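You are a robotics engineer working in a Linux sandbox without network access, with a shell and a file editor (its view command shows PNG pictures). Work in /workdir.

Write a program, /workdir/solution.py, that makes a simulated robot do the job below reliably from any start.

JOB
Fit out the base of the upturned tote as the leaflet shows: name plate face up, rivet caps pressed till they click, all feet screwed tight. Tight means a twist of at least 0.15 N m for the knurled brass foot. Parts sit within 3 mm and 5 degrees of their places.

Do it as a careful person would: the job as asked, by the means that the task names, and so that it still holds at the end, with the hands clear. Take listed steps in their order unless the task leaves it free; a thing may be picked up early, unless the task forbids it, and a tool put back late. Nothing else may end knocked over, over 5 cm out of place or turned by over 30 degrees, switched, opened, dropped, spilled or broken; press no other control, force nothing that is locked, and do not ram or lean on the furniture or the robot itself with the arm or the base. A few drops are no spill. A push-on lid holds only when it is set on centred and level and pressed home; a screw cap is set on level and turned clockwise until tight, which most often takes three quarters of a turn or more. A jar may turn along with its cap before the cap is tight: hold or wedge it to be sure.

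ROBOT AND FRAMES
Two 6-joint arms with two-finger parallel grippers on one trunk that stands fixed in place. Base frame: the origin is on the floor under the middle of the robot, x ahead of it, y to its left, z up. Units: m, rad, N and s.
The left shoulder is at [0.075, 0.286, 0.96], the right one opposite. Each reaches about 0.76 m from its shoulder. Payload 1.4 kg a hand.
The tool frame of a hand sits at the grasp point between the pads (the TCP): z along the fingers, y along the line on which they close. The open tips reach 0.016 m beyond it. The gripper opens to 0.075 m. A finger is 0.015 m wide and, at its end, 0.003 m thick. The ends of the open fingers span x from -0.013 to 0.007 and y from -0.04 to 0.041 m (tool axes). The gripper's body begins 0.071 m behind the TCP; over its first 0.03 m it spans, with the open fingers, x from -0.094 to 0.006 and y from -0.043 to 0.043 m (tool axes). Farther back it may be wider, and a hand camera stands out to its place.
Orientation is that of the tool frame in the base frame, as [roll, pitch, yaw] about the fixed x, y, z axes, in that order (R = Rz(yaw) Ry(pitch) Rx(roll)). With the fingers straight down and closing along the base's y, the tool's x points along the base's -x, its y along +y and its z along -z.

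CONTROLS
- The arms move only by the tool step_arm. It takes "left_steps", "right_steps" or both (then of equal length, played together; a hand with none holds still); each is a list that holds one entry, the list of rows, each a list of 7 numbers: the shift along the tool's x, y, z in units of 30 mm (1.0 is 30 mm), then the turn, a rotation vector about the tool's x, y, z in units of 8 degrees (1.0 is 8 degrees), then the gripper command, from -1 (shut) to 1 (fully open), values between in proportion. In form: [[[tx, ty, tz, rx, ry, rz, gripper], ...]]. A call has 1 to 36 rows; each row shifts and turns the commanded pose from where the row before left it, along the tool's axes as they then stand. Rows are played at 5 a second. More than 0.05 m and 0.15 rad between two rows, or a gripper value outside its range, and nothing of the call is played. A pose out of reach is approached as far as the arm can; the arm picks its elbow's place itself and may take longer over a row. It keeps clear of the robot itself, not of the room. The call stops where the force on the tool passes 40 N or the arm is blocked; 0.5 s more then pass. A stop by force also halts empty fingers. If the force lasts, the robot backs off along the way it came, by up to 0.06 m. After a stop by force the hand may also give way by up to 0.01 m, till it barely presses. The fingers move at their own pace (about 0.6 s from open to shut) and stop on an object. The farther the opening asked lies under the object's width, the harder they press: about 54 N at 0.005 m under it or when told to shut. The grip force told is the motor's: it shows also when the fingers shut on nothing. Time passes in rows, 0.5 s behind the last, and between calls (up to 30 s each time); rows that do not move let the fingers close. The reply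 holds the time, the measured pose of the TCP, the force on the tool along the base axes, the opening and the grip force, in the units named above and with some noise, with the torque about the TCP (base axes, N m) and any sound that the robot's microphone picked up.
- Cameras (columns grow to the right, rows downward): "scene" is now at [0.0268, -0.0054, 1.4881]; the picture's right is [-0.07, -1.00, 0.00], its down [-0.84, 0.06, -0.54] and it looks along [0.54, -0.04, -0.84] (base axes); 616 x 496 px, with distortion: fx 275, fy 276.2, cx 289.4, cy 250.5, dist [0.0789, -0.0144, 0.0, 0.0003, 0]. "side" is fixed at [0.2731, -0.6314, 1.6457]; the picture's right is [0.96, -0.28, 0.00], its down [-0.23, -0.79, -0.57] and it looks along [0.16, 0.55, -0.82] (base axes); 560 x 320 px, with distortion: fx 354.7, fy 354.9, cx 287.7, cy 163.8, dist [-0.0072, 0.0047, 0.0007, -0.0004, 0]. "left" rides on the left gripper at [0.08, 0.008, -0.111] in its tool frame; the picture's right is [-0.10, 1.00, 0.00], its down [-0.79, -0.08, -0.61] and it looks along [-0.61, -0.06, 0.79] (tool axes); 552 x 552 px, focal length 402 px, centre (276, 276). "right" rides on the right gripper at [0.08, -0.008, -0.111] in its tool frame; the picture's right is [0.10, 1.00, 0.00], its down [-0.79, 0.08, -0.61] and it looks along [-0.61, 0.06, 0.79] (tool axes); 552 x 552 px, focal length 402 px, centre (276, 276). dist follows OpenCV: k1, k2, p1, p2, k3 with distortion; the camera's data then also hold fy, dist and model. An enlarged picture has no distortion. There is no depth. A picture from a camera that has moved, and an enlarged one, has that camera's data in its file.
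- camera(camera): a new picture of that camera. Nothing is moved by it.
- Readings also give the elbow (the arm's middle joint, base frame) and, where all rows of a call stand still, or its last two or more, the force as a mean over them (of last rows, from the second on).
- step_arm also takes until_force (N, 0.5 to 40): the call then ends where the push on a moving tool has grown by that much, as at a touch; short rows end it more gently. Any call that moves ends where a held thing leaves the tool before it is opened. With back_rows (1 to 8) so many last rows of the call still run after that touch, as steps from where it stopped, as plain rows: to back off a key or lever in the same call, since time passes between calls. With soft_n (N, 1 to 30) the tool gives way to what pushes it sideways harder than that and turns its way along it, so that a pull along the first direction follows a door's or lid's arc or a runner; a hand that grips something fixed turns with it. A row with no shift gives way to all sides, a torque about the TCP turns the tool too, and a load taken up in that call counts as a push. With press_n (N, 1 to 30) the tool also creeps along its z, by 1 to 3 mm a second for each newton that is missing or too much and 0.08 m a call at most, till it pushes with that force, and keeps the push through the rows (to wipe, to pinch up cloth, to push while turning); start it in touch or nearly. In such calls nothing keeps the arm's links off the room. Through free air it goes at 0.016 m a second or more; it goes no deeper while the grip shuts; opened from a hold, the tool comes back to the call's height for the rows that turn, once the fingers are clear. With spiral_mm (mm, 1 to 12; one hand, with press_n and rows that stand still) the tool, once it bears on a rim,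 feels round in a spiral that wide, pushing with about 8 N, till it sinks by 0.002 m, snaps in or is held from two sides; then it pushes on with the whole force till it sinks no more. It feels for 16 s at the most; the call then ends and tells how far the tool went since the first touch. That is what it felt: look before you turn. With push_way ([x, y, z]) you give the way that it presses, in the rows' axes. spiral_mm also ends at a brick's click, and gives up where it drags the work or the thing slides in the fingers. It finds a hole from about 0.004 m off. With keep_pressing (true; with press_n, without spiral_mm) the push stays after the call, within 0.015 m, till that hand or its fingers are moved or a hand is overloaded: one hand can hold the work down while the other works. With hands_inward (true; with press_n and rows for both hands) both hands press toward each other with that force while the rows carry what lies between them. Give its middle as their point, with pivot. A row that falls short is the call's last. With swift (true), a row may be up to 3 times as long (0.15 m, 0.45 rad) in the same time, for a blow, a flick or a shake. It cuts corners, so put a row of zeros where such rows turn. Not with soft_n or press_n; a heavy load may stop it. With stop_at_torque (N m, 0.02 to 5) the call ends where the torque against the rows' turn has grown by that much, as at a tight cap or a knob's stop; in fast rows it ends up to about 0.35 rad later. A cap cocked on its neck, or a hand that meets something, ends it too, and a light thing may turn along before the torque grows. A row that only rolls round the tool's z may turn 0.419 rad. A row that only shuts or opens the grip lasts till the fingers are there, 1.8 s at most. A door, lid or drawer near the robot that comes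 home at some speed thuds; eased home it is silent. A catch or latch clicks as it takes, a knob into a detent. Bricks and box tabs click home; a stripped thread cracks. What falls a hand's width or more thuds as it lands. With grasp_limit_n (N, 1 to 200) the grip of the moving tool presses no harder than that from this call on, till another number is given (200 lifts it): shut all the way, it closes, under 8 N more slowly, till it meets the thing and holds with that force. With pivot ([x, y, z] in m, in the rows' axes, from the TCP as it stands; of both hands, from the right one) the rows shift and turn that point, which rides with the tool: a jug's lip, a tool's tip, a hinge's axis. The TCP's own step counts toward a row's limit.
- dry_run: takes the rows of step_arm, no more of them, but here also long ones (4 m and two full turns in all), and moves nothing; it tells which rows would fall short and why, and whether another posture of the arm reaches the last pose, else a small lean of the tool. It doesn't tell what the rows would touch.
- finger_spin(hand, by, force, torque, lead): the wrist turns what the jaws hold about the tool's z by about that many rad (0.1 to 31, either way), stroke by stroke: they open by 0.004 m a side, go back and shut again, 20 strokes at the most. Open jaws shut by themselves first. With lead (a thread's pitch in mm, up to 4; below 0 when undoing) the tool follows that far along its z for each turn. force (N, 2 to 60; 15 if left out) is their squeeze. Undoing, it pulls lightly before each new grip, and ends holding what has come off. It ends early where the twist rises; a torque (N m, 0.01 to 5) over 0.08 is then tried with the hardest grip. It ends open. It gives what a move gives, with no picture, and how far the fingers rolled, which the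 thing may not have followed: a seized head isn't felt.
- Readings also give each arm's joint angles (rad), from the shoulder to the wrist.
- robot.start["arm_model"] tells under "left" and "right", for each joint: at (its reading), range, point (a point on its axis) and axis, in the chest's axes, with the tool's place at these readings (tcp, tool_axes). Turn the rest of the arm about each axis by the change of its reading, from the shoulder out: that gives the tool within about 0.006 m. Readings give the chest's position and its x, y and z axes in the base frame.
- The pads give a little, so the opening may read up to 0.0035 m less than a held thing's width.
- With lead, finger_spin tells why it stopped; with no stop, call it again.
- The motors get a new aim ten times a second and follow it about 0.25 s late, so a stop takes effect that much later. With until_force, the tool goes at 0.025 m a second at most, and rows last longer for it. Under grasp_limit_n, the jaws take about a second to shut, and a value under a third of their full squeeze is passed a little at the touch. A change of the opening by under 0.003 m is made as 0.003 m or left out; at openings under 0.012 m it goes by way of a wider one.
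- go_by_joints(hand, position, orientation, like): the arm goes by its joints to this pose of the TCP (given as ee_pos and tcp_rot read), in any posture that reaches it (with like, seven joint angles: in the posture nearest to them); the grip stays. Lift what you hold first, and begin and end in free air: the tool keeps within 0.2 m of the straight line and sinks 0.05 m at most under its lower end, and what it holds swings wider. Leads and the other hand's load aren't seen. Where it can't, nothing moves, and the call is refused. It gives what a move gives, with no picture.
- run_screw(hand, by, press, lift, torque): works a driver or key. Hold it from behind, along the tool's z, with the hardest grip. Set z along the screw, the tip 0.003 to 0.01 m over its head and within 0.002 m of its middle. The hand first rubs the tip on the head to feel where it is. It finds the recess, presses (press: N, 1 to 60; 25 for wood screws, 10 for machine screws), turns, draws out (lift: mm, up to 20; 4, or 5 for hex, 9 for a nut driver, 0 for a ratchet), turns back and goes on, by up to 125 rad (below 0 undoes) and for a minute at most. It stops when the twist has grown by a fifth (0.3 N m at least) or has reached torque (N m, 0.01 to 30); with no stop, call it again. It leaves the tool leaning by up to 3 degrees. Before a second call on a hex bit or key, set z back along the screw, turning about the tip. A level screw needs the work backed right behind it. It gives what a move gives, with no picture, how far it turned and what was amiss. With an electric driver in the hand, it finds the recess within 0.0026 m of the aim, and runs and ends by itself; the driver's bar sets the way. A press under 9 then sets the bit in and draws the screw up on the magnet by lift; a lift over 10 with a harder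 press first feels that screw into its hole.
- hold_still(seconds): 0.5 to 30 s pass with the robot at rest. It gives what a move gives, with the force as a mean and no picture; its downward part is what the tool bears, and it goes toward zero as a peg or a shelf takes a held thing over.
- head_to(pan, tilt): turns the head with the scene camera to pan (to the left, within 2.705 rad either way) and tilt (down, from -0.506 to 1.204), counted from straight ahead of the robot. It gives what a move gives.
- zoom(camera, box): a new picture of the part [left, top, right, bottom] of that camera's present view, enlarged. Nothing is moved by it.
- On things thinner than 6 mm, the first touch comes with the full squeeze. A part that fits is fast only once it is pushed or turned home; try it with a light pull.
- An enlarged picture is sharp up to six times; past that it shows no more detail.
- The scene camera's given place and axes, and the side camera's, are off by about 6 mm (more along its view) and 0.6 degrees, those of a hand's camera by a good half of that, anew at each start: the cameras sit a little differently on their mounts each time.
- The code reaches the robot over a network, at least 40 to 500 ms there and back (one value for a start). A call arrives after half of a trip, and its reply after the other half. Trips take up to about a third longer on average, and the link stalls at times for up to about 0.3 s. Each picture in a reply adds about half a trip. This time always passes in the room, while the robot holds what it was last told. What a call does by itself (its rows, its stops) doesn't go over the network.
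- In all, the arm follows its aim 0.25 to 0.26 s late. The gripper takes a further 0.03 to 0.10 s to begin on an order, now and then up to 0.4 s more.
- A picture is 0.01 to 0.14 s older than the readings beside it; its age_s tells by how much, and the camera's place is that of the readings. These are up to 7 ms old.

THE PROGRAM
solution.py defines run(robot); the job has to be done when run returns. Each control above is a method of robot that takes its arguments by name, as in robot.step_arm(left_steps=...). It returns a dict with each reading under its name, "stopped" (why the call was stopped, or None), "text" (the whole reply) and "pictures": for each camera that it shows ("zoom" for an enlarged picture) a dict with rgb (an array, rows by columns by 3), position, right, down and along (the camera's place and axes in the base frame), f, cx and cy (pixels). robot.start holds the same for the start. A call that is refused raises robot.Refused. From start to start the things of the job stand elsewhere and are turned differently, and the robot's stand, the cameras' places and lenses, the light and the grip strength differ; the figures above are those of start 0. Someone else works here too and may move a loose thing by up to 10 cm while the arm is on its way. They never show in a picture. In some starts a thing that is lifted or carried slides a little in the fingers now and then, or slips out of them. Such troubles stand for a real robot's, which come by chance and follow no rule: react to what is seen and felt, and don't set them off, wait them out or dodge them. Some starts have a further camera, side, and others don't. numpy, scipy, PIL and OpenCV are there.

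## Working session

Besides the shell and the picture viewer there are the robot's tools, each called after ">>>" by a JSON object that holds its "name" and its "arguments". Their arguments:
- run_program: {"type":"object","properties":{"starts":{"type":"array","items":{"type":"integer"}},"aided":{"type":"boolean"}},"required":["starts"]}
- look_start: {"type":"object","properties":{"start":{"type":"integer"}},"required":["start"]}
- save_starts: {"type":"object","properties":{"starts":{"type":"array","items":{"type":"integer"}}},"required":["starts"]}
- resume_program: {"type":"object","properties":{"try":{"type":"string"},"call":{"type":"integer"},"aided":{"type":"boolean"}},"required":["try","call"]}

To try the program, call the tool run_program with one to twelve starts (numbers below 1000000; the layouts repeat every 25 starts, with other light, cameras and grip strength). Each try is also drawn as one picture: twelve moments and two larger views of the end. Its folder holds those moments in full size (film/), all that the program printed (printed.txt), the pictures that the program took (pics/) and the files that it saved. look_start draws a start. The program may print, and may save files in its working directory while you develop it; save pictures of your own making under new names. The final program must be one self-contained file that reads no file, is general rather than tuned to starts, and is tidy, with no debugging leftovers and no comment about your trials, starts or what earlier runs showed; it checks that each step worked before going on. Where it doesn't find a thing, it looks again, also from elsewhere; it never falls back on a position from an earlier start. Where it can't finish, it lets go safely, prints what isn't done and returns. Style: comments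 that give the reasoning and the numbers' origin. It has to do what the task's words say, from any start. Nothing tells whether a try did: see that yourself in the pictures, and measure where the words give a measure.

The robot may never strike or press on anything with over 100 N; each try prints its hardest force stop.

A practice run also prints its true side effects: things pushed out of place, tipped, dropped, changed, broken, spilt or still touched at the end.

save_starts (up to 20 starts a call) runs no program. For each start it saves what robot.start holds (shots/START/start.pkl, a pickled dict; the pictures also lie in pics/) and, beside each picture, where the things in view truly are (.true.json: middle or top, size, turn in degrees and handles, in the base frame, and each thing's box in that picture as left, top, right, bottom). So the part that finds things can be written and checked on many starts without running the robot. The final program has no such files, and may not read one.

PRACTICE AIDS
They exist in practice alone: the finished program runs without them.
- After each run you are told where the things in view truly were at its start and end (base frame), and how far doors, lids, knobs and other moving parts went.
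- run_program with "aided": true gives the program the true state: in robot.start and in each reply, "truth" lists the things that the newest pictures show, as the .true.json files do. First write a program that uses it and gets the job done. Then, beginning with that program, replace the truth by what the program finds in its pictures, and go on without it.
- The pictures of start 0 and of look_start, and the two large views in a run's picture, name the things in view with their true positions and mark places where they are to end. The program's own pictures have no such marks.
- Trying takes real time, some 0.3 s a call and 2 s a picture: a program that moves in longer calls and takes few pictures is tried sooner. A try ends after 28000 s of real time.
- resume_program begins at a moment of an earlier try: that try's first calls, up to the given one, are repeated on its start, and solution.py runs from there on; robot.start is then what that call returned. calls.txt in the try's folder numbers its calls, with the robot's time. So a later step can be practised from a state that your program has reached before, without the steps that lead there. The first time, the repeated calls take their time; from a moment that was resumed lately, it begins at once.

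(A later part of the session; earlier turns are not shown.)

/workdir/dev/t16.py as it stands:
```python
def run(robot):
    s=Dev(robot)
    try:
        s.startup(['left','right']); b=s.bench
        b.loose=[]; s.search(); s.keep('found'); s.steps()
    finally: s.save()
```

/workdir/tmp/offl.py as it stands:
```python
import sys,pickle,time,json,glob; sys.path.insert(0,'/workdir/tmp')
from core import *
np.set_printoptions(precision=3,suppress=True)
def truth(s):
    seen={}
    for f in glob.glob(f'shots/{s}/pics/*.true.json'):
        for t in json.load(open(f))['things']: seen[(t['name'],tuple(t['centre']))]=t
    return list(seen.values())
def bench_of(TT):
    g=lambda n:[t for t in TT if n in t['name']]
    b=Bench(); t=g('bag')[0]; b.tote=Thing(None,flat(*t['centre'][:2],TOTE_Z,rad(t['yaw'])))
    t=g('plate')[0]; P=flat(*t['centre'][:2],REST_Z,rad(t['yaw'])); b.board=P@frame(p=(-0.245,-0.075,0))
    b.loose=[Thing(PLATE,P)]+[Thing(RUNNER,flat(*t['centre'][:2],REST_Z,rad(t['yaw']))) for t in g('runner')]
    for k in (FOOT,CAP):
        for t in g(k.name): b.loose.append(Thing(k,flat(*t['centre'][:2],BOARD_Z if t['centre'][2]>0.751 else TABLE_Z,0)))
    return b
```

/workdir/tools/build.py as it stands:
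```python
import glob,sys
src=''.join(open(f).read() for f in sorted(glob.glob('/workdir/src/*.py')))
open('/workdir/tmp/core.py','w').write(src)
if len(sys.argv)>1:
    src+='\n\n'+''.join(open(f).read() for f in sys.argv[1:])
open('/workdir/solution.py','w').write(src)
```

```bash
cd /workdir && cat src/j_work.py
```

```text
# ---------------------------------------------------------------------------------------------------------------
# The handwork
# ---------------------------------------------------------------------------------------------------------------
HOLD_N = 40
TWIST_N = 38                            # the pads slip on a foot's rim at about 0.011 m times this, which spares the thread
TIGHT_NM = 0.22                         # half as much again as is asked, on top of the joints' friction


def pin_tips(kind):
    return (POST if kind in (PLATE, CAP) else STUD).height


def bell(x, sigma):
    return np.exp(-0.5 * (x / sigma) ** 2) / (sigma * np.sqrt(2 * np.pi))


class Sighting:
    """How the camera may misjudge a held part's holes against their pins, as weighted samples. It sees them about 1 mm too
    near, give or take 1.2 mm and at times much more, and 0.5 mm off across its line of sight. Places are in the tote's
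    axes: sideways from the pins, and over the leather."""

    def __init__(self, kind, rest, S, sight):
        draw, n, holes = np.random.default_rng(0), 5000, np.array(kind.holes or [np.zeros(3)])
        self.errors = (0.0012 * draw.standard_t(3, (n, 1, 1)) - 0.001) * sight + 0.0005 * draw.normal(size=(n, 1, 3))
        self.errors = self.errors + 0.006 * np.abs(holes[:, :1]) * draw.normal(size=(n, len(holes), 2)) @ S[:3, 1:3].T
        self.weights = np.full(n, 1 / n)
        self.tips, self.rest = pin_tips(kind), min(rest, pin_tips(kind) - 0.003)

    def finds(self, places):
        """For each sample and hole, the chance that the pin's tip finds it: it does from 1.4 mm off."""
        return 0.95 / (1 + (np.linalg.norm(places[..., :2] - self.errors[..., :2], axis=-1) / 0.0014) ** 4)

    def best(self):
        """The places that are likeliest to be over the pins, and the height at which the part seems to meet their tips."""
        places = self.errors[np.random.default_rng(0).choice(len(self.weights), 150, p=self.weights), :, :2]
        return (places[np.argmax(self.finds(places[:, None]).prod(2) @ self.weights)],
                self.tips + self.weights @ self.errors[..., 2].mean(1))

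    def learn(self, landed, ended):
        """Takes in where the holes met the pins' tips and where they ended up. Returns the chance that all are on: then
        they have slid to the pins and sunk. Otherwise they have stayed where they landed, one at least at the tips' height."""
        found, true = self.finds(landed), ended - self.errors
        top, span = true[..., 2].max(1), self.tips - self.rest
        sunk = np.interp(top, (self.rest - 0.0012, self.rest, self.tips - 0.001), (0, 2 / span, 0))
        on = found.prod(1) * sunk * bell(np.linalg.norm(true[..., :2], axis=-1).mean(1), 0.0005) * bell(0, 0.0005)
        slid = np.linalg.norm((ended - landed)[:, :2], axis=1).mean()
        off = ((1 - found.prod(1)) * np.where(true[..., 2] < self.tips - 0.003, found, 1).prod(1)
               * bell(top - self.tips, 0.0005) * np.mean([bell(slid, s) * bell(0, s) for s in (0.0006, 0.0015)]))
        odd = 0.01 / 0.006 ** 3         # one dab in a hundred ends anywhere within some millimetres
        chance = self.weights @ on / (self.weights @ (on + off + odd))
        self.weights = self.weights * (on + off + odd) / (self.weights @ (on + off + odd))
        return chance


class Work(Survey):
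    def spot(self, arm, part):
        """Looks at a loose part from the hand that hovers over it. If it is not there, it is forgotten."""
        kind = part.kind
        score, seen = self.bench.recognise(kind, self.look_at(arm, kind, part.T, 0.018), part.T @ frame(p=kind.height / 2 * UP))
        self.note("spot", kind.name, round(score, 2), seen.middle - part.middle, round(np.degrees(seen.tilt)))
        if score < 0.5:
            self.bench.loose.remove(part)
            raise Trouble(f"the {kind.name} is not where it was")
        part.T, part.covariance = seen.T, seen.covariance

    def pick(self, arm, part, grip):
        """Takes a part, unless it turns out to lie so that the grip has to be chosen anew."""
        kind, axis = part.kind, part.T[:3, 2]
        self.jaws(arm, opening(kind))
        self.reach_for(arm, shifted(grip(part.T), HOVER * UP))
        self.spot(arm, part)
        if norm(part.T[:3, 2] - axis) > 0.15 or np.isinf(strain(arm, grip(part.T), opening(kind) - 0.003, self.obstacles(arm, part))):
            return
        self.grasp(arm, part, grip, (HOVER / 2, 0.0))

    def grasp(self, arm, part, grip, heights):
        """Comes down on a part, with a look from each of the heights, and lifts it."""
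        kind = part.kind
        for height in heights:
            self.settle(arm, shifted(grip(part.T), height * UP), 0.002, 0.002)
            part.loosen(0.0003, 0.0003)
            part.refine(self.look_at(arm, kind, part.T, 0.008), 0.003)
        self.settle(arm, grip(part.T), 0.001, 0.001)
        self.jaws(arm, 0.0, grasp_limit_n=HOLD_N)
        self.bench.loose.remove(part)
        self.H = squared(kind, inv(arm.tool) @ part.T)
        part.loosen(0.0004, 0.0003, 0.015, 0.0 if kind.round else 0.015)
        self.held, part.T = part, self.H
        self.rise(arm)
        self.see_held(arm)

    def release(self, arm):
        self.ease_off(arm)
        part, self.held = self.held, None
        part.T = arm.tool @ self.H
        self.jaws(arm, opening(part.kind))
        return part

    def put_down(self, arm, S):
        """Sets the held part down at S on the mat, and looks how it has come to lie. On its side it would roll away, so
        there it is kept between the fingers and taken again."""
        kind = self.held.kind
        self.reach_for(arm, shifted(S @ inv(self.H), HOVER * UP))
        P, _ = on_floor(kind, shifted(S @ inv(self.H), -0.0005 * UP), BOARD_Z)
        self.settle(arm, shifted(P, 0.003 * UP), 0.002)
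        self.bear(arm, [(P, 0), (P, 1)], self.H[:3, 3])
        part = self.release(arm)
        self.bench.loose.append(part)
        if abs(S[2, 2]) < 0.65:
            self.call("hold_still", seconds=1.5)
            self.spot(arm, part)
            if abs(part.T[2, 2]) < 0.65 and self.take_again(arm, part):
                return
        self.rise(arm)
        self.spot(arm, part)

    def take_again(self, arm, part):
        """Swings the open hand over a part that lies on its side between the fingers, as far toward its top as there is
        room, and takes it. Returns whether there was room."""
        kind, now, boxes = part.kind, arm.tool, self.obstacles(arm, part)
        facing = np.arctan2(-now[0, 1], now[1, 1])
        yaw = facing + wrap(np.arctan2(part.T[1, 2], part.T[0, 2]) - facing, np.pi)
        poses = [round_grip(kind, part.T, attitude(yaw, lean)) for lean in LEANS]
        _, best = cheapest([(3 * abs(lean_in_hand(inv(P) @ part.T)), (P,)) for P in poses],
                           lambda P: strain(arm, P, opening(kind), boxes))
        if best is not None:
            self.go(arm, [now] + [shifted(round_grip(kind, part.T, P[:3, :3]), 0.002 * UP) for P in line(now, best[0], turn=0.08)])
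            self.grasp(arm, part, functools.partial(round_grip, kind, R=best[0][:3, :3]), (0.002,))
        return best is not None

    def holes(self, arm, S):
        """Where the held part's holes are on the tote: sideways from their places at S, and over the leather."""
        holes = self.held.kind.holes or [np.zeros(3)]
        return apply(inv(self.bench.tote.T) @ arm.tool @ self.H, holes) - apply(S, holes) * (1, 1, 0)

    def pose_for(self, S, aims, height):
        """The tool's pose that puts the held part's holes at aims from their places at S, at that height."""
        turn = 0.0 if len(aims) == 1 else (aims[0] - aims[1]) @ S[:2, 1] / (2 * self.held.kind.holes[0][0])
        return self.bench.tote.T @ frame(rot_z(turn) @ S[:3, :3], (*(S[:2, 3] + aims.mean(0)), height)) @ inv(self.H)

    def set_on(self, arm, S):
        """Lets the held part down on its pins toward S, its pose on the tote. The camera's error is as large as the holes'
        play, so the part is dabbed down, each time at the likeliest place left. The arm is so soft that a miss costs only
        two newtons, and the height at which it stops tells of the camera's error."""
        kind = self.held.kind
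        self.reach_for(arm, shifted(self.bench.tote.T @ S @ inv(self.H), HOVER * UP))
        view = self.see_tote(arm)
        self.see_held(arm, view)
        # A cap stands 2 mm proud till it is pressed, and fingertips that reach under a part meet the leather before it does.
        rest = S[2, 3] + max(0.002 * (kind is CAP), on_floor(kind, S @ inv(self.H), -0.001)[1])
        sighting = Sighting(kind, rest, S, self.bench.tote.T[:3, :3].T @ unit(apply(arm.tool, self.H[:3, 3]) - view.T[:3, 3]))
        for _ in range(14):
            aims, level = sighting.best()
            for _ in range(2):
                self.settle(arm, self.pose_for(S, aims, level + 0.005), 0.0007, 0.002, apply(self.H, kind.holes or [np.zeros(3)]))
                self.see_held(arm, self.see_tote(arm))
                over = self.holes(arm, S)
                if np.linalg.norm(over[:, :2] - aims, axis=1).max() < 0.0012:
                    break
            self.note("aim", aims, "over", over)
            self.rise(arm, level - 0.001 - over[:, 2].mean(), 0.002)
            landed = self.holes(arm, S)
            self.rise(arm, -0.007, 0.002)
            self.see_held(arm, self.see_tote(arm))
            chance = sighting.learn(landed, self.holes(arm, S))
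            self.note("dab", landed, self.holes(arm, S), round(chance, 2))
            if chance > 0.92:
                return self.sink(arm, S)
            self.rise(arm, 0.013)
        raise Trouble(f"the {kind.name} does not go on")

    def sink(self, arm, S):
        """Bears lightly on the part, which is on its pins, till it sinks no more."""
        for _ in range(4):
            holes = self.holes(arm, S)
            P = self.pose_for(S, holes[:, :2], max(holes[:, 2].mean() - 0.002, S[2, 3]))
            self.bear(arm, [(P, 4)] * 2, self.H[:3, 3])
            self.note("sink", self.holes(arm, S))
            if holes[:, 2].mean() - self.holes(arm, S)[:, 2].mean() < 0.0005:
                return

    def see_seated(self, arm, kind, at):
        """The pose on the tote of a part that should be on its pins near the pose at, or None if it is not. The pins
        fix its place, so that the slanting view tells its height, to 2 mm. Only a slab can lie on their tips."""
        view = self.see_tote(arm)
        part = Thing(kind, self.bench.tote.T @ at, 0.0005, 0.003, 0.03, 0.0 if kind.round else 0.005)
        found = part.refine(view, 0.004) and present(kind, view, part.T)
        if kind.round and not found:
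            view = self.look_at(arm, kind, part.T, 0.008)
            found = part.refine(view, 0.004) and present(kind, view, part.T)
        seen = inv(self.bench.tote.T) @ part.T
        self.note("seated", kind.name, found, seen[:3, 3], round(np.degrees(np.arccos(min(1, seen[2, 2]))), 1))
        on_pins = apply(seen, kind.holes or [np.zeros(3)])[:, 2].max() < pin_tips(kind) * (1.0 if kind.round else 0.55)
        return seen if found and on_pins and norm((seen - at)[:2, 3]) < 0.0025 else None

    def stance(self, pose, width, lean=0.0):
        """The arm and attitude that serve best for the tool's pose(attitude), leaning about as much as is asked."""
        boxes = {arm: self.obstacles(arm) for arm in self.arms.values()}
        _, best = cheapest([(lean_cost(other - lean) + 0.3 * (arm is not self.working), (arm, attitude(yaw, other)))
                            for yaw in YAWS for other in LEANS for arm in boxes],
                           lambda arm, R: strain(arm, pose(R), width, boxes[arm]))
        if best is None:
            raise Trouble("a place on the tote is out of reach")
        return best

    def press(self, at):
        """Bears with the shut fingertips on the cap at a pose on the tote, harder and harder till it is heard to snap.
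        It takes up to 25 N, and the robot stops by itself at 40 N."""
        def pose(R):
            return shifted(slab_grip(CAP, R, 0.0, -CAP.height), (self.bench.tote.T @ at)[:3, 3])

        arm, R = self.stance(lambda R: shifted(pose(R), 0.001 * UP), 0.0)
        self.jaws(arm, opening(CAP))
        self.reach_for(arm, shifted(pose(R), HOVER * UP))
        self.see_tote(arm)
        self.jaws(arm, 0.0)
        P = pose(R)
        self.settle(arm, shifted(P, 0.004 * UP))
        point = apply(inv(P) @ self.bench.tote.T @ at, CAP.height * UP)
        self.bear(arm, [(shifted(P, 0.002 * UP), 0), (P, 0), (P, 3)], point)
        for force in (12, 19, 26, 33):
            stopped = self.bear(arm, [(P, force - 3), (P, force), (P, force)], point)
            self.note("press", force, arm.force[2], (inv(P) @ arm.tool)[:3, 3], self.snapped, stopped)
            if stopped or self.snapped:
                break
        self.rise(arm)
        self.jaws(arm, opening(CAP))

    def swing(self, at, goal):
        """Lifts one end of the tote just off the board by the stud at a pose on it, and carries that stud to the point
        goal. The tote is too heavy to slide or to lift whole; an end takes about 15 N. The force is built up from what
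        is missing to a point that runs a little ahead, at about the arm's own stiffness, so that nothing jumps."""
        def pose(R):
            return round_grip(STUD, self.bench.tote.T @ at, R)

        arm, R = self.stance(pose, opening(STUD), rad(20))      # leaning leaves the wrist room to give
        self.jaws(arm, opening(STUD))
        self.reach_for(arm, shifted(pose(R), HOVER * UP))
        way = goal - (self.bench.tote.T @ at)[:3, 3]
        self.see_tote(arm)
        self.settle(arm, pose(R))
        self.jaws(arm, 0.0, grasp_limit_n=50)
        if not self.gripping(arm, STUD):
            raise Trouble("the stud is not in the hand")
        start, stood, point, pull = arm.tool, self.bench.tote.T, FINGERTIPS[0], 8 * UP
        for _ in range(35):
            gone = apply(arm.tool, point) - apply(start, point)
            left = (way - gone) * (1, 1, 0)
            self.bench.tote.T = shifted(stood, gone * (0.6, 0.6, 0))        # roughly, till it is looked at again
            self.note("swing", gone, pull / 1000, arm.force / 1000)
            if norm(left) < 0.003 or norm(pull[:2]) > 13 or pull[2] > 23:
                break
            step = left * min(1.0, 0.004 / norm(left)) * (gone[2] > 0.002 or pull[2] > 15)
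            lag = step if norm(pull[:2]) == 0 else ahead - gone * (1, 1, 0)
            ahead = gone * (1, 1, 0) + step
            pull = pull + 250 * lag + 300 * (0.005 - gone[2]) * UP
            if self.bear(arm, [(shifted(start, ahead + 0.003 * UP), 0)], point, pull):
                break
        for share in (0.6, 0.3, 0.0):
            self.bear(arm, [(shifted(start, gone * (1, 1, 0)), 0)], point, share * pull[2] * UP)
        self.ease_off(arm)
        self.jaws(arm, opening(STUD))
        self.rise(arm)

    def screw(self, at):
        """Turns the foot that sits at a pose on the tote clockwise, stroke by stroke, till it is down and tight."""
        bench = self.bench
        level = frame(p=(bench.tote.T @ at)[:3, 3])
        boxes = {arm: self.obstacles(arm, at) for arm in self.arms.values()}
        cost, lean, first, last, arm = min(((*stroke(arm, level, boxes[arm]), arm) for arm in boxes), key=lambda way: way[0])
        if np.isinf(cost):
            raise Trouble("the foot is out of reach")
        self.note("stroke", arm.hand, round(cost, 2), *np.degrees([lean, first, last]).round())
        yaws = np.linspace(first, last, round((first - last) / rad(10)) + 1)

        def poses(at):
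            return [round_grip(FOOT, frame(p=(bench.tote.T @ at)[:3, 3]), attitude(yaw, lean)) for yaw in yaws]

        self.jaws(arm, opening(FOOT))
        self.reach_for(arm, shifted(poses(at)[0], HOVER * UP))
        seat, turned, stops = at, 0.0, 0
        while turned < 8 * 2 * np.pi and stops < 7:
            at = self.see_seated(arm, FOOT, frame(p=(*seat[:2, 3], at[2, 3])))
            if at is None:
                raise Trouble("the foot is not on its stud")
            # The thread takes four turns and 4 mm. The oftener the foot has stood fast, the less its height is doubted.
            if stops >= 2 and (turned > 3.5 * 2 * np.pi or at[2, 3] < RUNNER.height + 0.0005 * (stops + 1)):
                return self.rise(arm)
            path = poses(at)
            self.settle(arm, path[0], 0.001, 0.0012)
            self.jaws(arm, 0.0, grasp_limit_n=TWIST_N)
            point, before = apply(inv(path[0]) @ bench.tote.T, at[:3, 3]), arm.tool
            force = 4 if turned < 2 * np.pi else 2      # to start the thread; later it would only make slipping pads sink
            self.bear(arm, [(path[0], force)], point)
            stopped = self.bear(arm, [(P, force) for P in path[1:]], point, stop_at_torque=TIGHT_NM)
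            turn = -rotvec(arm.tool[:3, :3] @ before[:3, :3].T)[2]
            self.note("turn", round(turned / 2 / np.pi, 2), round(np.degrees(turn)), stopped, arm.torque, arm.force / 1000, arm.width, arm.squeeze)
            turned += max(turn, 0.3)
            stops = stops + 1 if stopped and (stops == 0 or turn < 0.6) else 0
            self.ease_off(arm)
            self.jaws(arm, opening(FOOT))
            self.go(arm, [arm.tool] + path[:max(1, round(turn / rad(10)))][::-1])
        raise Trouble("the foot does not come tight")

    def note(self, *words):
        pass
```

```bash
cd /workdir && cat src/k_job.py; cat tmp/sim1.py
```

```text
# ---------------------------------------------------------------------------------------------------------------
# The job
# ---------------------------------------------------------------------------------------------------------------
ALL_FITTED = [(kind, seat) for kind, seats in STEPS.items() for seat in seats]
TOTE_SHIFT = 0.037                      # with its scatter, this keeps the tote within the 5 cm that it may be out of place


class Job(Work):
    def __init__(self, robot):
        super().__init__(robot)
        self.home = None                # where the tote stood at first
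        self.roomy = False              # whether all that is left to do is known to be within reach

    def reach(self, p):
        return min(norm((p - arm.base)[:2]) for arm in self.arms.values())

    def hardest_first(self, seats):
        return sorted(seats, key=lambda seat: -self.reach((self.bench.tote.T @ seat)[:3, 3]))

    def plan(self, part, seat=None):
        seat = self.hardest_first(STEPS[part.kind])[-1] if seat is None else seat
        return Plan({arm: self.obstacles(arm, part) for arm in self.arms.values()}, self.bench, part, seat)

    def close_to_tote(self):
        return [part for part in self.bench.loose
                if part.kind.round and (np.abs(apply(inv(self.bench.tote.T), part.middle)[:2]) < TOTE_HALF + 0.16).all()]

    def take_costs(self, part, totes):
        """The cost of the best grip on a part, for each of some lists of boxes that the tote may fill."""
        best, width = np.full(len(totes), np.inf), opening(part.kind)
        boxes = {arm: self.obstacles(arm, part, tote=False) for arm in self.arms.values()}
        for (own, grip), arm in itertools.product(sorted(grips(part.kind, part.T), key=lambda entry: entry[0]), boxes):
            cost = own + strain(arm, grip(part.T), width, boxes[arm]) if own < best.max() else np.inf
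            if cost < best.max():
                q = arm.solve(grip(part.T))
                tight, roomy = (arm_hull(arm, q, width, caution=caution) for caution in (0.09, 0.2))
                best = np.array([old if old <= cost or gap(tight, tote) < 0 else min(old, cost + 0.4 * (gap(roomy, tote) < 0))
                                 for old, tote in zip(best, totes)])
        return best

    def place_for_tote(self):
        """Where the tote should stand for its studs and the parts round it to be within reach. A part can be taken
        in its turn, or be set aside before or after the tote is moved."""
        bench = self.bench
        places = [bench.tote.T] + [shifted(self.home, TOTE_SHIFT * rot_z(way)[:, 0]) @ frame(rot_z(turn))
                                   for way in rad([90, 135, 180, 225, 270]) for turn in rad([0, -15, 15])]
        fixed = bench.fixtures() + [box_round(part.kind, part.T) for part in bench.loose if not part.kind.round]
        rim = np.array([(x, y, BOARD_Z - TOTE_Z) for x in np.linspace(-1, 1, 15) * PLINTH_HALF[0]
                        for y in np.linspace(-1, 1, 9) * PLINTH_HALF[1]])
        places = places[:1] + [T for T in places[1:] if bench.inside_board(T[:3, 3]) > 0.07
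                               and gap(np.c_[apply(T, rim), np.full(len(rim), 0.012)], fixed) > 0]
        # Strokes get short from 0.55 m on, and there are none beyond 0.61 m.
        costs = np.array([sum((max(0.0, self.reach(p) - 0.55) / 0.025) ** 2 for p in apply(T, STUDS))
                          + (T is not places[0]) * (3 + 3 * abs(heading(inv(places[0]) @ T))) for T in places])
        totes = [bench.tote_boxes(T, fitted) for fitted in (bench.fitted, ALL_FITTED) for T in places]
        for part in self.close_to_tote():
            early, late = self.take_costs(part, totes).reshape(2, -1)
            costs += np.minimum(2 * np.minimum(late, np.minimum(early, early[0]) + 0.4), 20)
        self.note("places", costs.round(1).tolist())
        return places[int(costs.argmin())]

    def set_aside(self, goal):
        """Moves the parts to free spots that would be harder to take once the tote stands at goal with all fitted."""
        bench = self.bench
        for part in self.close_to_tote():
            for _ in range(3):
                now, later = self.take_costs(part, [bench.tote_boxes(bench.tote.T, bench.fitted), bench.tote_boxes(goal, ALL_FITTED)])
                plan = self.plan(part)
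                way = plan.taking(part.T, plan.resting)[1] if later > now + 0.4 else None
                self.note("aside", part.kind.name, part.T[:3, 3], round(now, 2), round(later, 2), bool(way))
                if way is None:
                    break
                self.pick(way[0], part, way[1])
                if self.held:
                    self.lay_off()
                    break

    def lay_off(self):
        for _ in range(4):
            _, S = self.plan(self.held).resting(self.working, self.H)
            if S is None:
                break
            self.put_down(self.working, S)
            if not self.held:
                return
        raise Trouble(f"there is no place to set the {self.held.kind.name} down")

    def walk_tote(self, goal):
        """Brings each end of the tote to its place in turn. The other end stays or is dragged behind."""
        bench = self.bench
        ends = [vec(way * PLINTH_HALF[0], 0, 0) for way in (1, -1)]
        for _ in range(4):
            T = bench.tote.T
            misses = apply(goal, ends) - apply(T, ends)
            self.note("walk", misses)
            studs = [at for kind, at in bench.landmarks() if kind is STUD and norm(misses[int(at[0, 3] < 0)]) > 0.008]
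            if not studs:
                return
            # The leading end, and there the leading stud: lifting by that one balances the pull, which would tip the tote.
            at = max(studs, key=lambda at: (T[:3, :3] @ (at[:3, 3] * (1, 3, 0)) + 3 * misses[int(at[0, 3] < 0)]) @ misses[int(at[0, 3] < 0)])
            lifted, resting = ends[::1 if at[0, 3] > 0 else -1]
            along = (apply(goal, lifted) - apply(T, resting)) * lifted[0]
            after = flat(*apply(goal, lifted), np.arctan2(along[1], along[0])) @ frame(p=-lifted)
            at = shifted(at, RUNNER.height * UP * any(kind is RUNNER for kind, _ in bench.fitted))
            self.swing(at, (after @ at)[:3, 3])
            self.find_tote(self.overview())

    def make_room(self):
        self.home = self.bench.tote.T if self.home is None else self.home
        goal = self.place_for_tote()
        self.note("room", (goal - self.bench.tote.T)[:2, 3], round(np.degrees(heading(inv(self.bench.tote.T) @ goal))))
        self.bench.reserved = self.bench.tote_boxes(goal, [])
        self.set_aside(goal)
        if norm((goal - self.bench.tote.T)[:2, 3]) > 0.01:
            self.walk_tote(goal)
            self.set_aside(self.bench.tote.T)
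        self.roomy = True

    def choose(self, kind, seat):
        """The arm, the loose part and the grip that serve a seat best."""
        plans = [self.plan(part, seat) for part in self.bench.loose if part.kind is kind]
        ways = [(*plan.taking(plan.part.T, plan.seating), plan.part) for plan in plans]
        if all(way[0] > Plan.DETOUR + 1 for way in ways):
            ways += [(*plan.taking(plan.part.T, plan.going_on), plan.part) for plan in plans]
        cost, way, part = min(ways, key=lambda way: way[0], default=(np.inf, None, None))
        if way is None:
            self.roomy = False
            raise Trouble(f"no {kind.name} is within reach")
        self.note("choose", kind.name, part.T[:3, 3], way[0].hand, round(cost, 2), round(np.degrees(lean_in_hand(inv(way[1](part.T)) @ part.T))))
        return way[0], part, way[1]

    def bring(self, kind, seat):
        """Gets a part onto the pins of a seat."""
        for _ in range(12):
            if not self.held:
                self.pick(*self.choose(kind, seat))
                continue
            arm = self.working
            cost, (to_seat, S) = self.plan(self.held, seat).going_on(arm, self.H)
            self.note("going on", round(cost, 2), to_seat, round(np.degrees(lean_in_hand(self.H))))
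            if S is None:
                raise Trouble(f"the {kind.name} cannot be brought on as it is held")
            if not to_seat:
                self.put_down(arm, S)
                continue
            self.set_on(arm, S)
            self.release(arm)
            self.bench.fitted.append((kind, seat))
            self.bench.unfinished = True
            return self.rise(arm)
        raise Trouble(f"no {kind.name} gets to its seat")

    def finish(self, kind, seat):
        """Checks that a part is on the pins of its seat, and presses or screws it home."""
        bench = self.bench
        for presses in range(4):
            at = self.see_seated(self.working, kind, seat)
            if at is None:
                raise Trouble(f"the {kind.name} is not on its pins")
            # A cap stands 2 mm proud before it snaps. One that has borne the full force twice may have done so unheard.
            if kind is not CAP or self.snapped or presses >= 2 and at[2, 3] < seat[2, 3] + 0.001:
                break
            self.press(shifted(seat, 0.0015 * UP))
        else:
            raise Trouble("the cap does not snap")
        if kind is FOOT:
            self.screw(bench.fitted[-1][1])
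            bench.fitted[-1] = kind, frame(p=(*seat[:2, 3], RUNNER.height))
        bench.unfinished = False

    def get_clear(self):
        """Leaves the working hand empty and over the work."""
        arm = self.working
        self.ease_off(arm)
        if not self.held or not self.gripping(arm, self.held.kind):
            self.held = None
            self.jaws(arm, min(JAW_OPEN, arm.width + 2 * CLEAR * (arm.squeeze > 5)))
        if gap(arm_hull(arm, arm.q, arm.width), self.obstacles(arm)) < 0.015:
            self.rise(arm)
        if self.held:
            self.lay_off()

    def check_tote(self):
        """If someone has moved the tote, that is where it belongs from now on."""
        before = self.bench.tote.T
        self.find_tote(self.overview())
        if self.home is not None and norm((self.bench.tote.T - before)[:2, 3]) > 0.025:
            self.home, self.roomy = self.bench.tote.T @ inv(before) @ self.home, False

    def check_seat(self, kind, seat):
        """Looks whether a part sits on the pins of a seat, as it may after a slip."""
        bench = self.bench
        if not bench.unfinished:
            bench.fitted.append((kind, seat))
            bench.unfinished = True
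        arm, _ = self.go_to_view(self.merits(kind, bench.tote.T @ seat)[0])
        if arm is None or self.see_seated(arm, kind, seat) is None:
            bench.fitted.pop()
            bench.unfinished = False

    def fit(self, kind, seat):
        """Fits one part. After a trouble the hand is cleared and everything is looked at anew. Returns whether it is done."""
        bench, self.snapped = self.bench, False
        for attempt in range(8):
            try:
                if attempt:
                    self.get_clear()
                    self.check_tote()
                    if bench.unfinished or kind in bench.missing():
                        self.check_seat(kind, seat)
                if bench.missing():
                    self.roomy = False
                    self.search()
                if not bench.unfinished:
                    if not self.roomy:
                        self.make_room()
                    self.bring(kind, seat)
                self.finish(kind, seat)
                return True
            except (Trouble, self.robot.Refused) as trouble:
                print(f"Fitting a {kind.name}: {trouble}.")
                if self.aim:
                    self.aim[0].setbacks.append(self.aim[1])
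                self.aim = None
        return False

    def do(self):
        """The leaflet's steps in their order. Each part rests on those before it, so the first failure ends the job."""
        try:
            self.find_bench()
            for arm in self.arms.values():
                self.calibrate(arm)
            for kind, seats in STEPS.items():
                for seat in self.hardest_first(seats):
                    if not self.fit(kind, seat):
                        raise Trouble(f"a {kind.name} could not be fitted")
        except (Trouble, self.robot.Refused) as trouble:
            print(f"Giving up: {trouble}.")
        for step in [self.get_clear] + [functools.partial(self.park, arm) for arm in self.arms.values()]:
            try:
                step()
            except (Trouble, self.robot.Refused) as trouble:
                print(f"Clearing the hands: {trouble}.")
        done = [kind for kind, _ in self.bench.fitted[:len(self.bench.fitted) - self.bench.unfinished]]
        undone = [f"{len(seats) - done.count(kind)} x {kind.name}" for kind, seats in STEPS.items() if done.count(kind) < len(seats)]
        print("Not fitted: " + ", ".join(undone) + "." if undone else "All parts are fitted.")


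def run(robot):
    Job(robot).do()
import sys; sys.path.insert(0,'tmp')
from offl import *
import core
class Fake:
    def __init__(s,start): s.start=start
class Sim(Job):
    def note(s,*w):
        if w[0] in ('room','aside','places'): print('  ',*w)
    def pick(s,arm,part,grip):
        s.working=arm; s.H=squared(part.kind,inv(grip(part.T))@part.T); s.held=part; s.bench.loose.remove(part)
    def put_down(s,arm,S):
        part,s.held=s.held,None; part.T=tipped(part.kind,S); s.bench.loose.append(part); print('   put at',part.T[:2,3])
    def walk_tote(s,goal): s.bench.tote.T=goal
def full_truth(n):
    TT=truth(n)
    import os,re
    extra=json.load(open('tmp/extra.json')) if os.path.exists('tmp/extra.json') else {}
    return TT+extra.get(str(n),[])
def make(n):
    s=Sim(Fake(pickle.load(open(f'shots/{n}/start.pkl','rb')))); TT=full_truth(n); b=s.bench=bench_of(TT)
    b.board[2,3]=BOARD_Z
    for p in b.loose:
        if p.kind.round:
            t=min([t for t in TT if p.kind.name in t['name']],key=lambda t:norm(np.array(t['centre'][:2])-p.T[:2,3]))
            if t['tilt']>170: p.T=p.T@frame(rot([np.pi,0,0]),(0,0,p.kind.height))
            elif t['tilt']>10:
                d=np.sign(t['centre'][0]-b.board[0,3]); p.T=frame(rot([0,d*rad(t['tilt']),0]),t['centre'])@frame(p=(0,0,-p.kind.height/2))
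    return s
def tipped(kind,S):
    z=S[:3,2]; t=np.arccos(z[2]); goal=0 if t<rad(45) else np.pi if t>rad(125) else rad(92)
    ax=np.cross(UP,z); R=rot(unit(ax)*(goal-t))@S[:3,:3] if norm(ax)>1e-6 else S[:3,:3]
    T=frame(R,S[:3,3]); return shifted(T,(BOARD_Z-lowest(kind,T))*UP)
def play(s,log=print):
    b=s.bench; worst=0
    for kind,seats in STEPS.items():
        for seat in s.hardest_first(seats):
            out=[]; t0=time.time()
            if not any(p.kind is kind for p in b.loose): log('  ',kind.name,'unknown'); continue
            for leg in range(6):
                try: arm,part,grip=s.choose(kind,seat)
                except Trouble as e: out.append('NO GRIP'); worst=np.inf; break
                P=grip(part.T); H=squared(kind,inv(P)@part.T); c0=strain(arm,P,opening(kind),s.obstacles(arm,part))
                b.loose.remove(part); cost,(to,S)=s.plan(part,seat).going_on(arm,H)
                out.append(f"{arm.hand[0]} {part.T[:2,3].round(2)} tilt {np.degrees(part.tilt):.0f} grip {c0:.1f} lean {np.degrees(lean_in_hand(H)):.0f} {'seat' if to else 'DOWN'} {cost:.1f}")
                if S is None: worst=np.inf; break
                if to:
                    b.fitted.append((kind,seat))
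                    if kind is FOOT:
                        c=min((stroke(a,frame(p=(b.tote.T@seat)[:3,3]),s.obstacles(a,seat)) for a in s.arms.values()),key=lambda w:w[0])
                        out.append('NO STROKE' if np.isinf(c[0]) else f'stroke {c[0]:.1f} lean {np.degrees(c[1]):.0f} by {np.degrees(c[2]-c[3]):.0f}')
                    break
                part.T=tipped(kind,S) if kind.round else S; b.loose.append(part)
            log('  ',kind.name,f'{time.time()-t0:.0f}s',' | '.join(out))
if __name__=='__main__':
    for n in map(int,sys.argv[1:]):
        print('layout',n); s=make(n)
        t0=time.time(); s.make_room(); print('   room time',round(time.time()-t0))
        play(s); sys.stdout.flush()
```

```bash
cd /workdir && python3 tools/build.py dev/common.py dev/t16.py && python3 -c "import ast;ast.parse(open('solution.py').read())"
```

```text
(no output)
```

>>> {"name": "run_program", "arguments": {"starts": [0,9], "aided": true}}

```text
start 0: the program ran to its end; ended at 713 s after 357 calls; force stops 0; side effects: ft runner1 is still touched; picture: runs/042_start0/film.png
truly, at the start (base frame, m): upturned tote bag middle [0.546, -0.061, 0.818], turned 11.0 degrees; leather runner middle [0.5, 0.167, 0.759], turned -93.0 degrees; leather runner middle [0.566, 0.164, 0.759], turned -93.0 degrees; brass name plate middle [0.539, -0.335, 0.758], turned -93.0 degrees; rivet cap middle [0.503, -0.25, 0.754], turned -39.0 degrees; rivet cap middle [0.497, -0.442, 0.754], turned 101.0 degrees; knurled brass foot middle [0.303, 0.128, 0.748], turned -172.0 degrees; knurled brass foot middle [0.333, -0.077, 0.757], turned 146.0 degrees; knurled brass foot middle [0.313, -0.142, 0.752], turned -161.0 degrees; knurled brass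 foot middle [0.475, -0.211, 0.757], turned 61.0 degrees; tote job board middle [0.476, -0.087, 0.748], turned -93.0 degrees
truly, at the end (base frame, m): upturned tote bag middle [0.517, -0.089, 0.818], turned -3.0 degrees; leather runner middle [0.52, -0.053, 0.876], turned -3.0 degrees; leather runner middle [0.565, 0.165, 0.785], turned -92.0 degrees; brass name plate middle [0.517, -0.089, 0.875], turned 177.0 degrees; rivet cap middle [0.548, -0.091, 0.883], turned 9.0 degrees; rivet cap middle [0.486, -0.087, 0.883], turned -1.0 degrees; knurled brass foot middle [0.303, 0.128, 0.748], turned -172.0 degrees; knurled brass foot middle [0.333, -0.077, 0.757], turned 146.0 degrees; knurled brass foot middle [0.313, -0.142, 0.752], turned -162.0 degrees; knurled brass foot middle [0.475, -0.211, 0.757], turned 61.0 degrees; tote job board middle [0.476, -0.087, 0.748], turned -93.0 degrees; tote leaflet middle [0.858, -0.082, 0.873], turned -88.0 degrees
 180.0, 0, 'bag', [0.517, -0.089, 0.818], -3.0, 0) t 394.5 cpu 58
kept plate0 at call 172
172 choose cap [499.7, -244.2, 749.0] right 0.3 25
175 spot cap 1.58 [-1.8, 1.5, 0.0] 0
182 going on 0.17 True 25
189 aim [[0.7, 0.5]] over [[0.7, 0.1, 12.0]]
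193 dab [[1.4, -0.8, 10.8]] [[0.9, 0.2, 10.5]] 0.0 [32.0, 0.7, 13.5] 11.0 1
197 aim [[1.3, 0.9]] over [[1.9, -0.0, 14.7]]
201 dab [[1.8, -1.1, 10.2]] [[1.7, 1.0, 6.6]] 1.0 [31.0, 0.6, 9.5] 11.0 1
207 seated cap True [-30.7, 0.2, 5.8] 0.8
216 press 12 9.7 [4.3, 0.9, 2.4] False None
217 HEARD : snap
217 press 19 17.8 [6.8, -0.2, 4.4] True None
221 seated cap True [-30.6, 0.2, 4.3] 1.0
221 DONE ('cap', [31.1, -0.4, 8.5], 12.0, 0, 'bag', [0.517, -0.089, 0.818], -3.0, 0) t 456.3 cpu 66
kept cap0 at call 221
221 choose cap [496.1, -437.0, 749.0] right 0.0 0
225 spot cap 1.35 [0.1, 0.1, 0.0] 0
235 going on 0.02 True 1
249 aim [[-0.5, 0.3]] over [[-0.3, -0.3, 14.6]]
253 dab [[-0.9, -0.9, 10.7]] [[-0.8, 0.4, 6.6]] 0.98 [-31.1, 0.4, 9.5] 2.0 1
259 seated cap True [30.8, 0.2, 5.8] 0.3
270 press 12 12.2 [-2.8, 2.0, 3.3] False None
271 HEARD : snap
271 press 19 18.6 [-3.7, 2.8, 5.4] True None
275 seated cap True [31.0, 0.2, 4.7] 0.4
275 DONE ('cap', [-31.1, 0.4, 8.5], 2.0, 0, 'bag', [0.517, -0.089, 0.818], -3.0, 0) t 520.9 cpu 68
kept cap1 at call 275
275 choose runner [489.3, 177.9, 757.0] left 0.76 30
281 spot runner 1.06 [0.2, -1.2, 0.0] 0
293 going on 0.56 True 30
298 aim [[0.9, -0.0], [0.9, -0.1]] over [[1.4, 0.2, 19.5], [1.4, -0.4, 19.3]]
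301 dab [[1.1, 1.0, 11.5], [1.1, 0.2, 11.3]] [[0.3, -0.0, 2.2], [0.3, -1.1, 2.3]] 0.97 [0.1, 37.1, 5.5] -1.0 0
307 seated runner True [-0.4, -36.6, -1.8] 0.8
307 DONE ('runner', [1.1, 36.1, 1.5], 0.0, 0, 'bag', [0.517, -0.089, 0.818], -3.0, 0) t 577.0 cpu 73
kept runner0 at call 307
307 choose runner [554.1, 175.6, 757.0] left 1.76 40
312 spot runner 1.15 [4.7, 3.1, 0.0] 0
Fitting a runner: the hand is held up.
329 choose runner [559.0, 178.1, 755.6] left 2.54 40
Fitting a runner: the hand is held up.
340 choose runner [559.0, 178.1, 755.6] left 2.7 -20
345 spot runner 1.23 [1.0, -1.1, 1.4] 0
357 going on inf True -20
Fitting a runner: the runner cannot be brought on as it is held.
Fitting a runner: there is no place to set the runner down.
Fitting a runner: there is no place to set the runner down.
Fitting a runner: there is no place to set the runner down.
Fitting a runner: there is no place to set the runner down.
Fitting a runner: there is no place to set the runner down.
GAVE UP

start 9: the program ran to its end; ended at 3453 s after 1588 calls; force stops 0; side effects: none; picture: runs/042_start9/film.png
truly, at the start (base frame, m): upturned tote bag middle [0.445, -0.111, 0.818], turned -93.0 degrees; leather runner middle [0.45, 0.164, 0.759], turned -93.0 degrees; leather runner middle [0.516, 0.161, 0.759], turned -93.0 degrees; brass name plate middle [0.49, -0.338, 0.758], turned -93.0 degrees; rivet cap middle [0.598, -0.101, 0.745], turned 158.0 degrees; rivet cap middle [0.444, -0.376, 0.754], turned 124.0 degrees; knurled brass foot middle [0.392, 0.253, 0.757], turned 6.0 degrees; knurled brass foot middle [0.59, -0.01, 0.752], turned 126.0 degrees; knurled brass foot middle [0.418, -0.272, 0.757], turned 76.0 degrees; knurled brass foot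 middle [0.561, -0.229, 0.757], turned 84.0 degrees; tote job board middle [0.426, -0.09, 0.748], turned -93.0 degrees
truly, at the end (base frame, m): upturned tote bag middle [0.445, -0.147, 0.818], turned -80.0 degrees; leather runner middle [0.482, -0.141, 0.876], turned -80.0 degrees; leather runner middle [0.408, -0.153, 0.876], turned -80.0 degrees; brass name plate middle [0.445, -0.147, 0.875], turned -80.0 degrees; rivet cap middle [0.45, -0.177, 0.883], turned -51.0 degrees; rivet cap middle [0.439, -0.116, 0.883], turned -134.0 degrees; knurled brass foot middle [0.423, -0.237, 0.887], turned 81.0 degrees; knurled brass foot middle [0.393, -0.07, 0.887], turned -92.0 degrees; knurled brass foot middle [0.466, -0.057, 0.887], turned 18.0 degrees; knurled brass foot middle [0.496, -0.224, 0.887], turned -82.0 degrees
[-85.5, -37.7, 5.6] 0.7
1451 turn 4.07 13 stopped in row 4 (right hand): the torque grew by the amount asked; the commanded pose is now the measured one [0.0, -170.0, -40.0] [1.3, 1.5, 0.0] 0.0203 30.9
1454 seated foot True [-85.6, -37.7, 5.9] 0.5
1455 DONE ('foot', [-84.9, -37.8, 12.5], -12.0, 0, 'bag', [0.445, -0.147, 0.818], -80.0, 0) t 3154.1 cpu 652
kept foot2 at call 1455
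1455 choose foot [342.2, 72.2, 764.7] left 4.85 150
1460 spot foot 0.98 [7.7, -5.7, -6.0] 0
1460 choose foot [349.9, 66.5, 749.0] right 0.0 0
1466 spot foot 1.04 [-6.3, 6.6, 0.0] 0
1473 going on 0.0 True 0
1482 aim [[0.6, -0.2]] over [[1.1, -0.7, 17.9]]
1486 dab [[1.6, -0.2, 13.4]] [[1.0, -0.9, 10.3]] 0.93 [84.8, -37.3, 16.5] 164.0 0
1492 seated foot True [86.2, -37.8, 9.5] 0.6
1492 stroke right 1.0 0.0 109.0 -41.0
1495 seated foot True [86.3, -37.1, 9.3] 0.5
1499 turn 0.0 150 None [120.0, -20.0, 50.0] [-4.1, -0.7, 1.6] 0.0207 33.3
1503 seated foot True [86.9, -37.2, 9.7] 0.8
1506 turn 0.42 150 None [50.0, -10.0, 100.0] [0.1, -0.1, 2.0] 0.0203 32.3
1510 seated foot True [86.7, -37.4, 8.8] 0.8
1516 turn 0.83 149 None [40.0, -120.0, 110.0] [-1.3, 2.0, 1.1] 0.0203 32.1
1520 seated foot True [86.5, -37.2, 8.3] 0.5
1524 turn 1.25 150 None [100.0, -10.0, 110.0] [3.5, 0.0, 0.5] 0.0203 31.5
1528 seated foot True [86.3, -37.1, 7.6] 1.2
1532 turn 1.67 149 None [0.0, -60.0, 40.0] [-6.3, -0.1, -0.8] 0.0203 31.7
1536 seated foot True [86.4, -37.1, 7.4] 1.0
1541 turn 2.08 150 None [130.0, -140.0, 50.0] [-4.4, -0.8, 0.2] 0.0203 32.0
1545 seated foot True [86.3, -37.2, 6.7] 0.8
1550 turn 2.5 149 None [-10.0, 40.0, 70.0] [4.8, -0.3, 2.1] 0.0203 30.8
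1554 seated foot True [86.1, -37.4, 6.4] 0.4
1558 turn 2.91 150 None [170.0, -170.0, 80.0] [3.2, -0.4, 1.0] 0.0203 31.9
1562 seated foot True [86.3, -37.2, 6.1] 1.2
1565 turn 3.33 149 None [40.0, -130.0, 80.0] [3.7, -0.6, 3.7] 0.0203 31.4
1569 seated foot True [86.2, -37.1, 5.6] 1.0
1573 turn 3.74 137 stopped in row 29 (right hand): the torque grew by the amount asked; the commanded pose is now the measured one [-20.0, -10.0, -60.0] [-3.4, 0.2, 0.6] 0.0203 31.4
1576 seated foot True [86.3, -37.3, 5.4] 0.7
1583 turn 4.12 2 stopped in row 3 (right hand): the torque grew by the amount asked; the commanded pose is now the measured one [0.0, -180.0, -110.0] [1.9, 1.5, 1.6] 0.0207 34.7
1586 seated foot True [86.4, -37.2, 5.6] 0.9
1587 DONE ('foot', [84.8, -37.3, 12.5], 161.0, 0, 'bag', [0.445, -0.147, 0.818], -80.0, 0) t 3446.7 cpu 692
kept foot3 at call 1587
```

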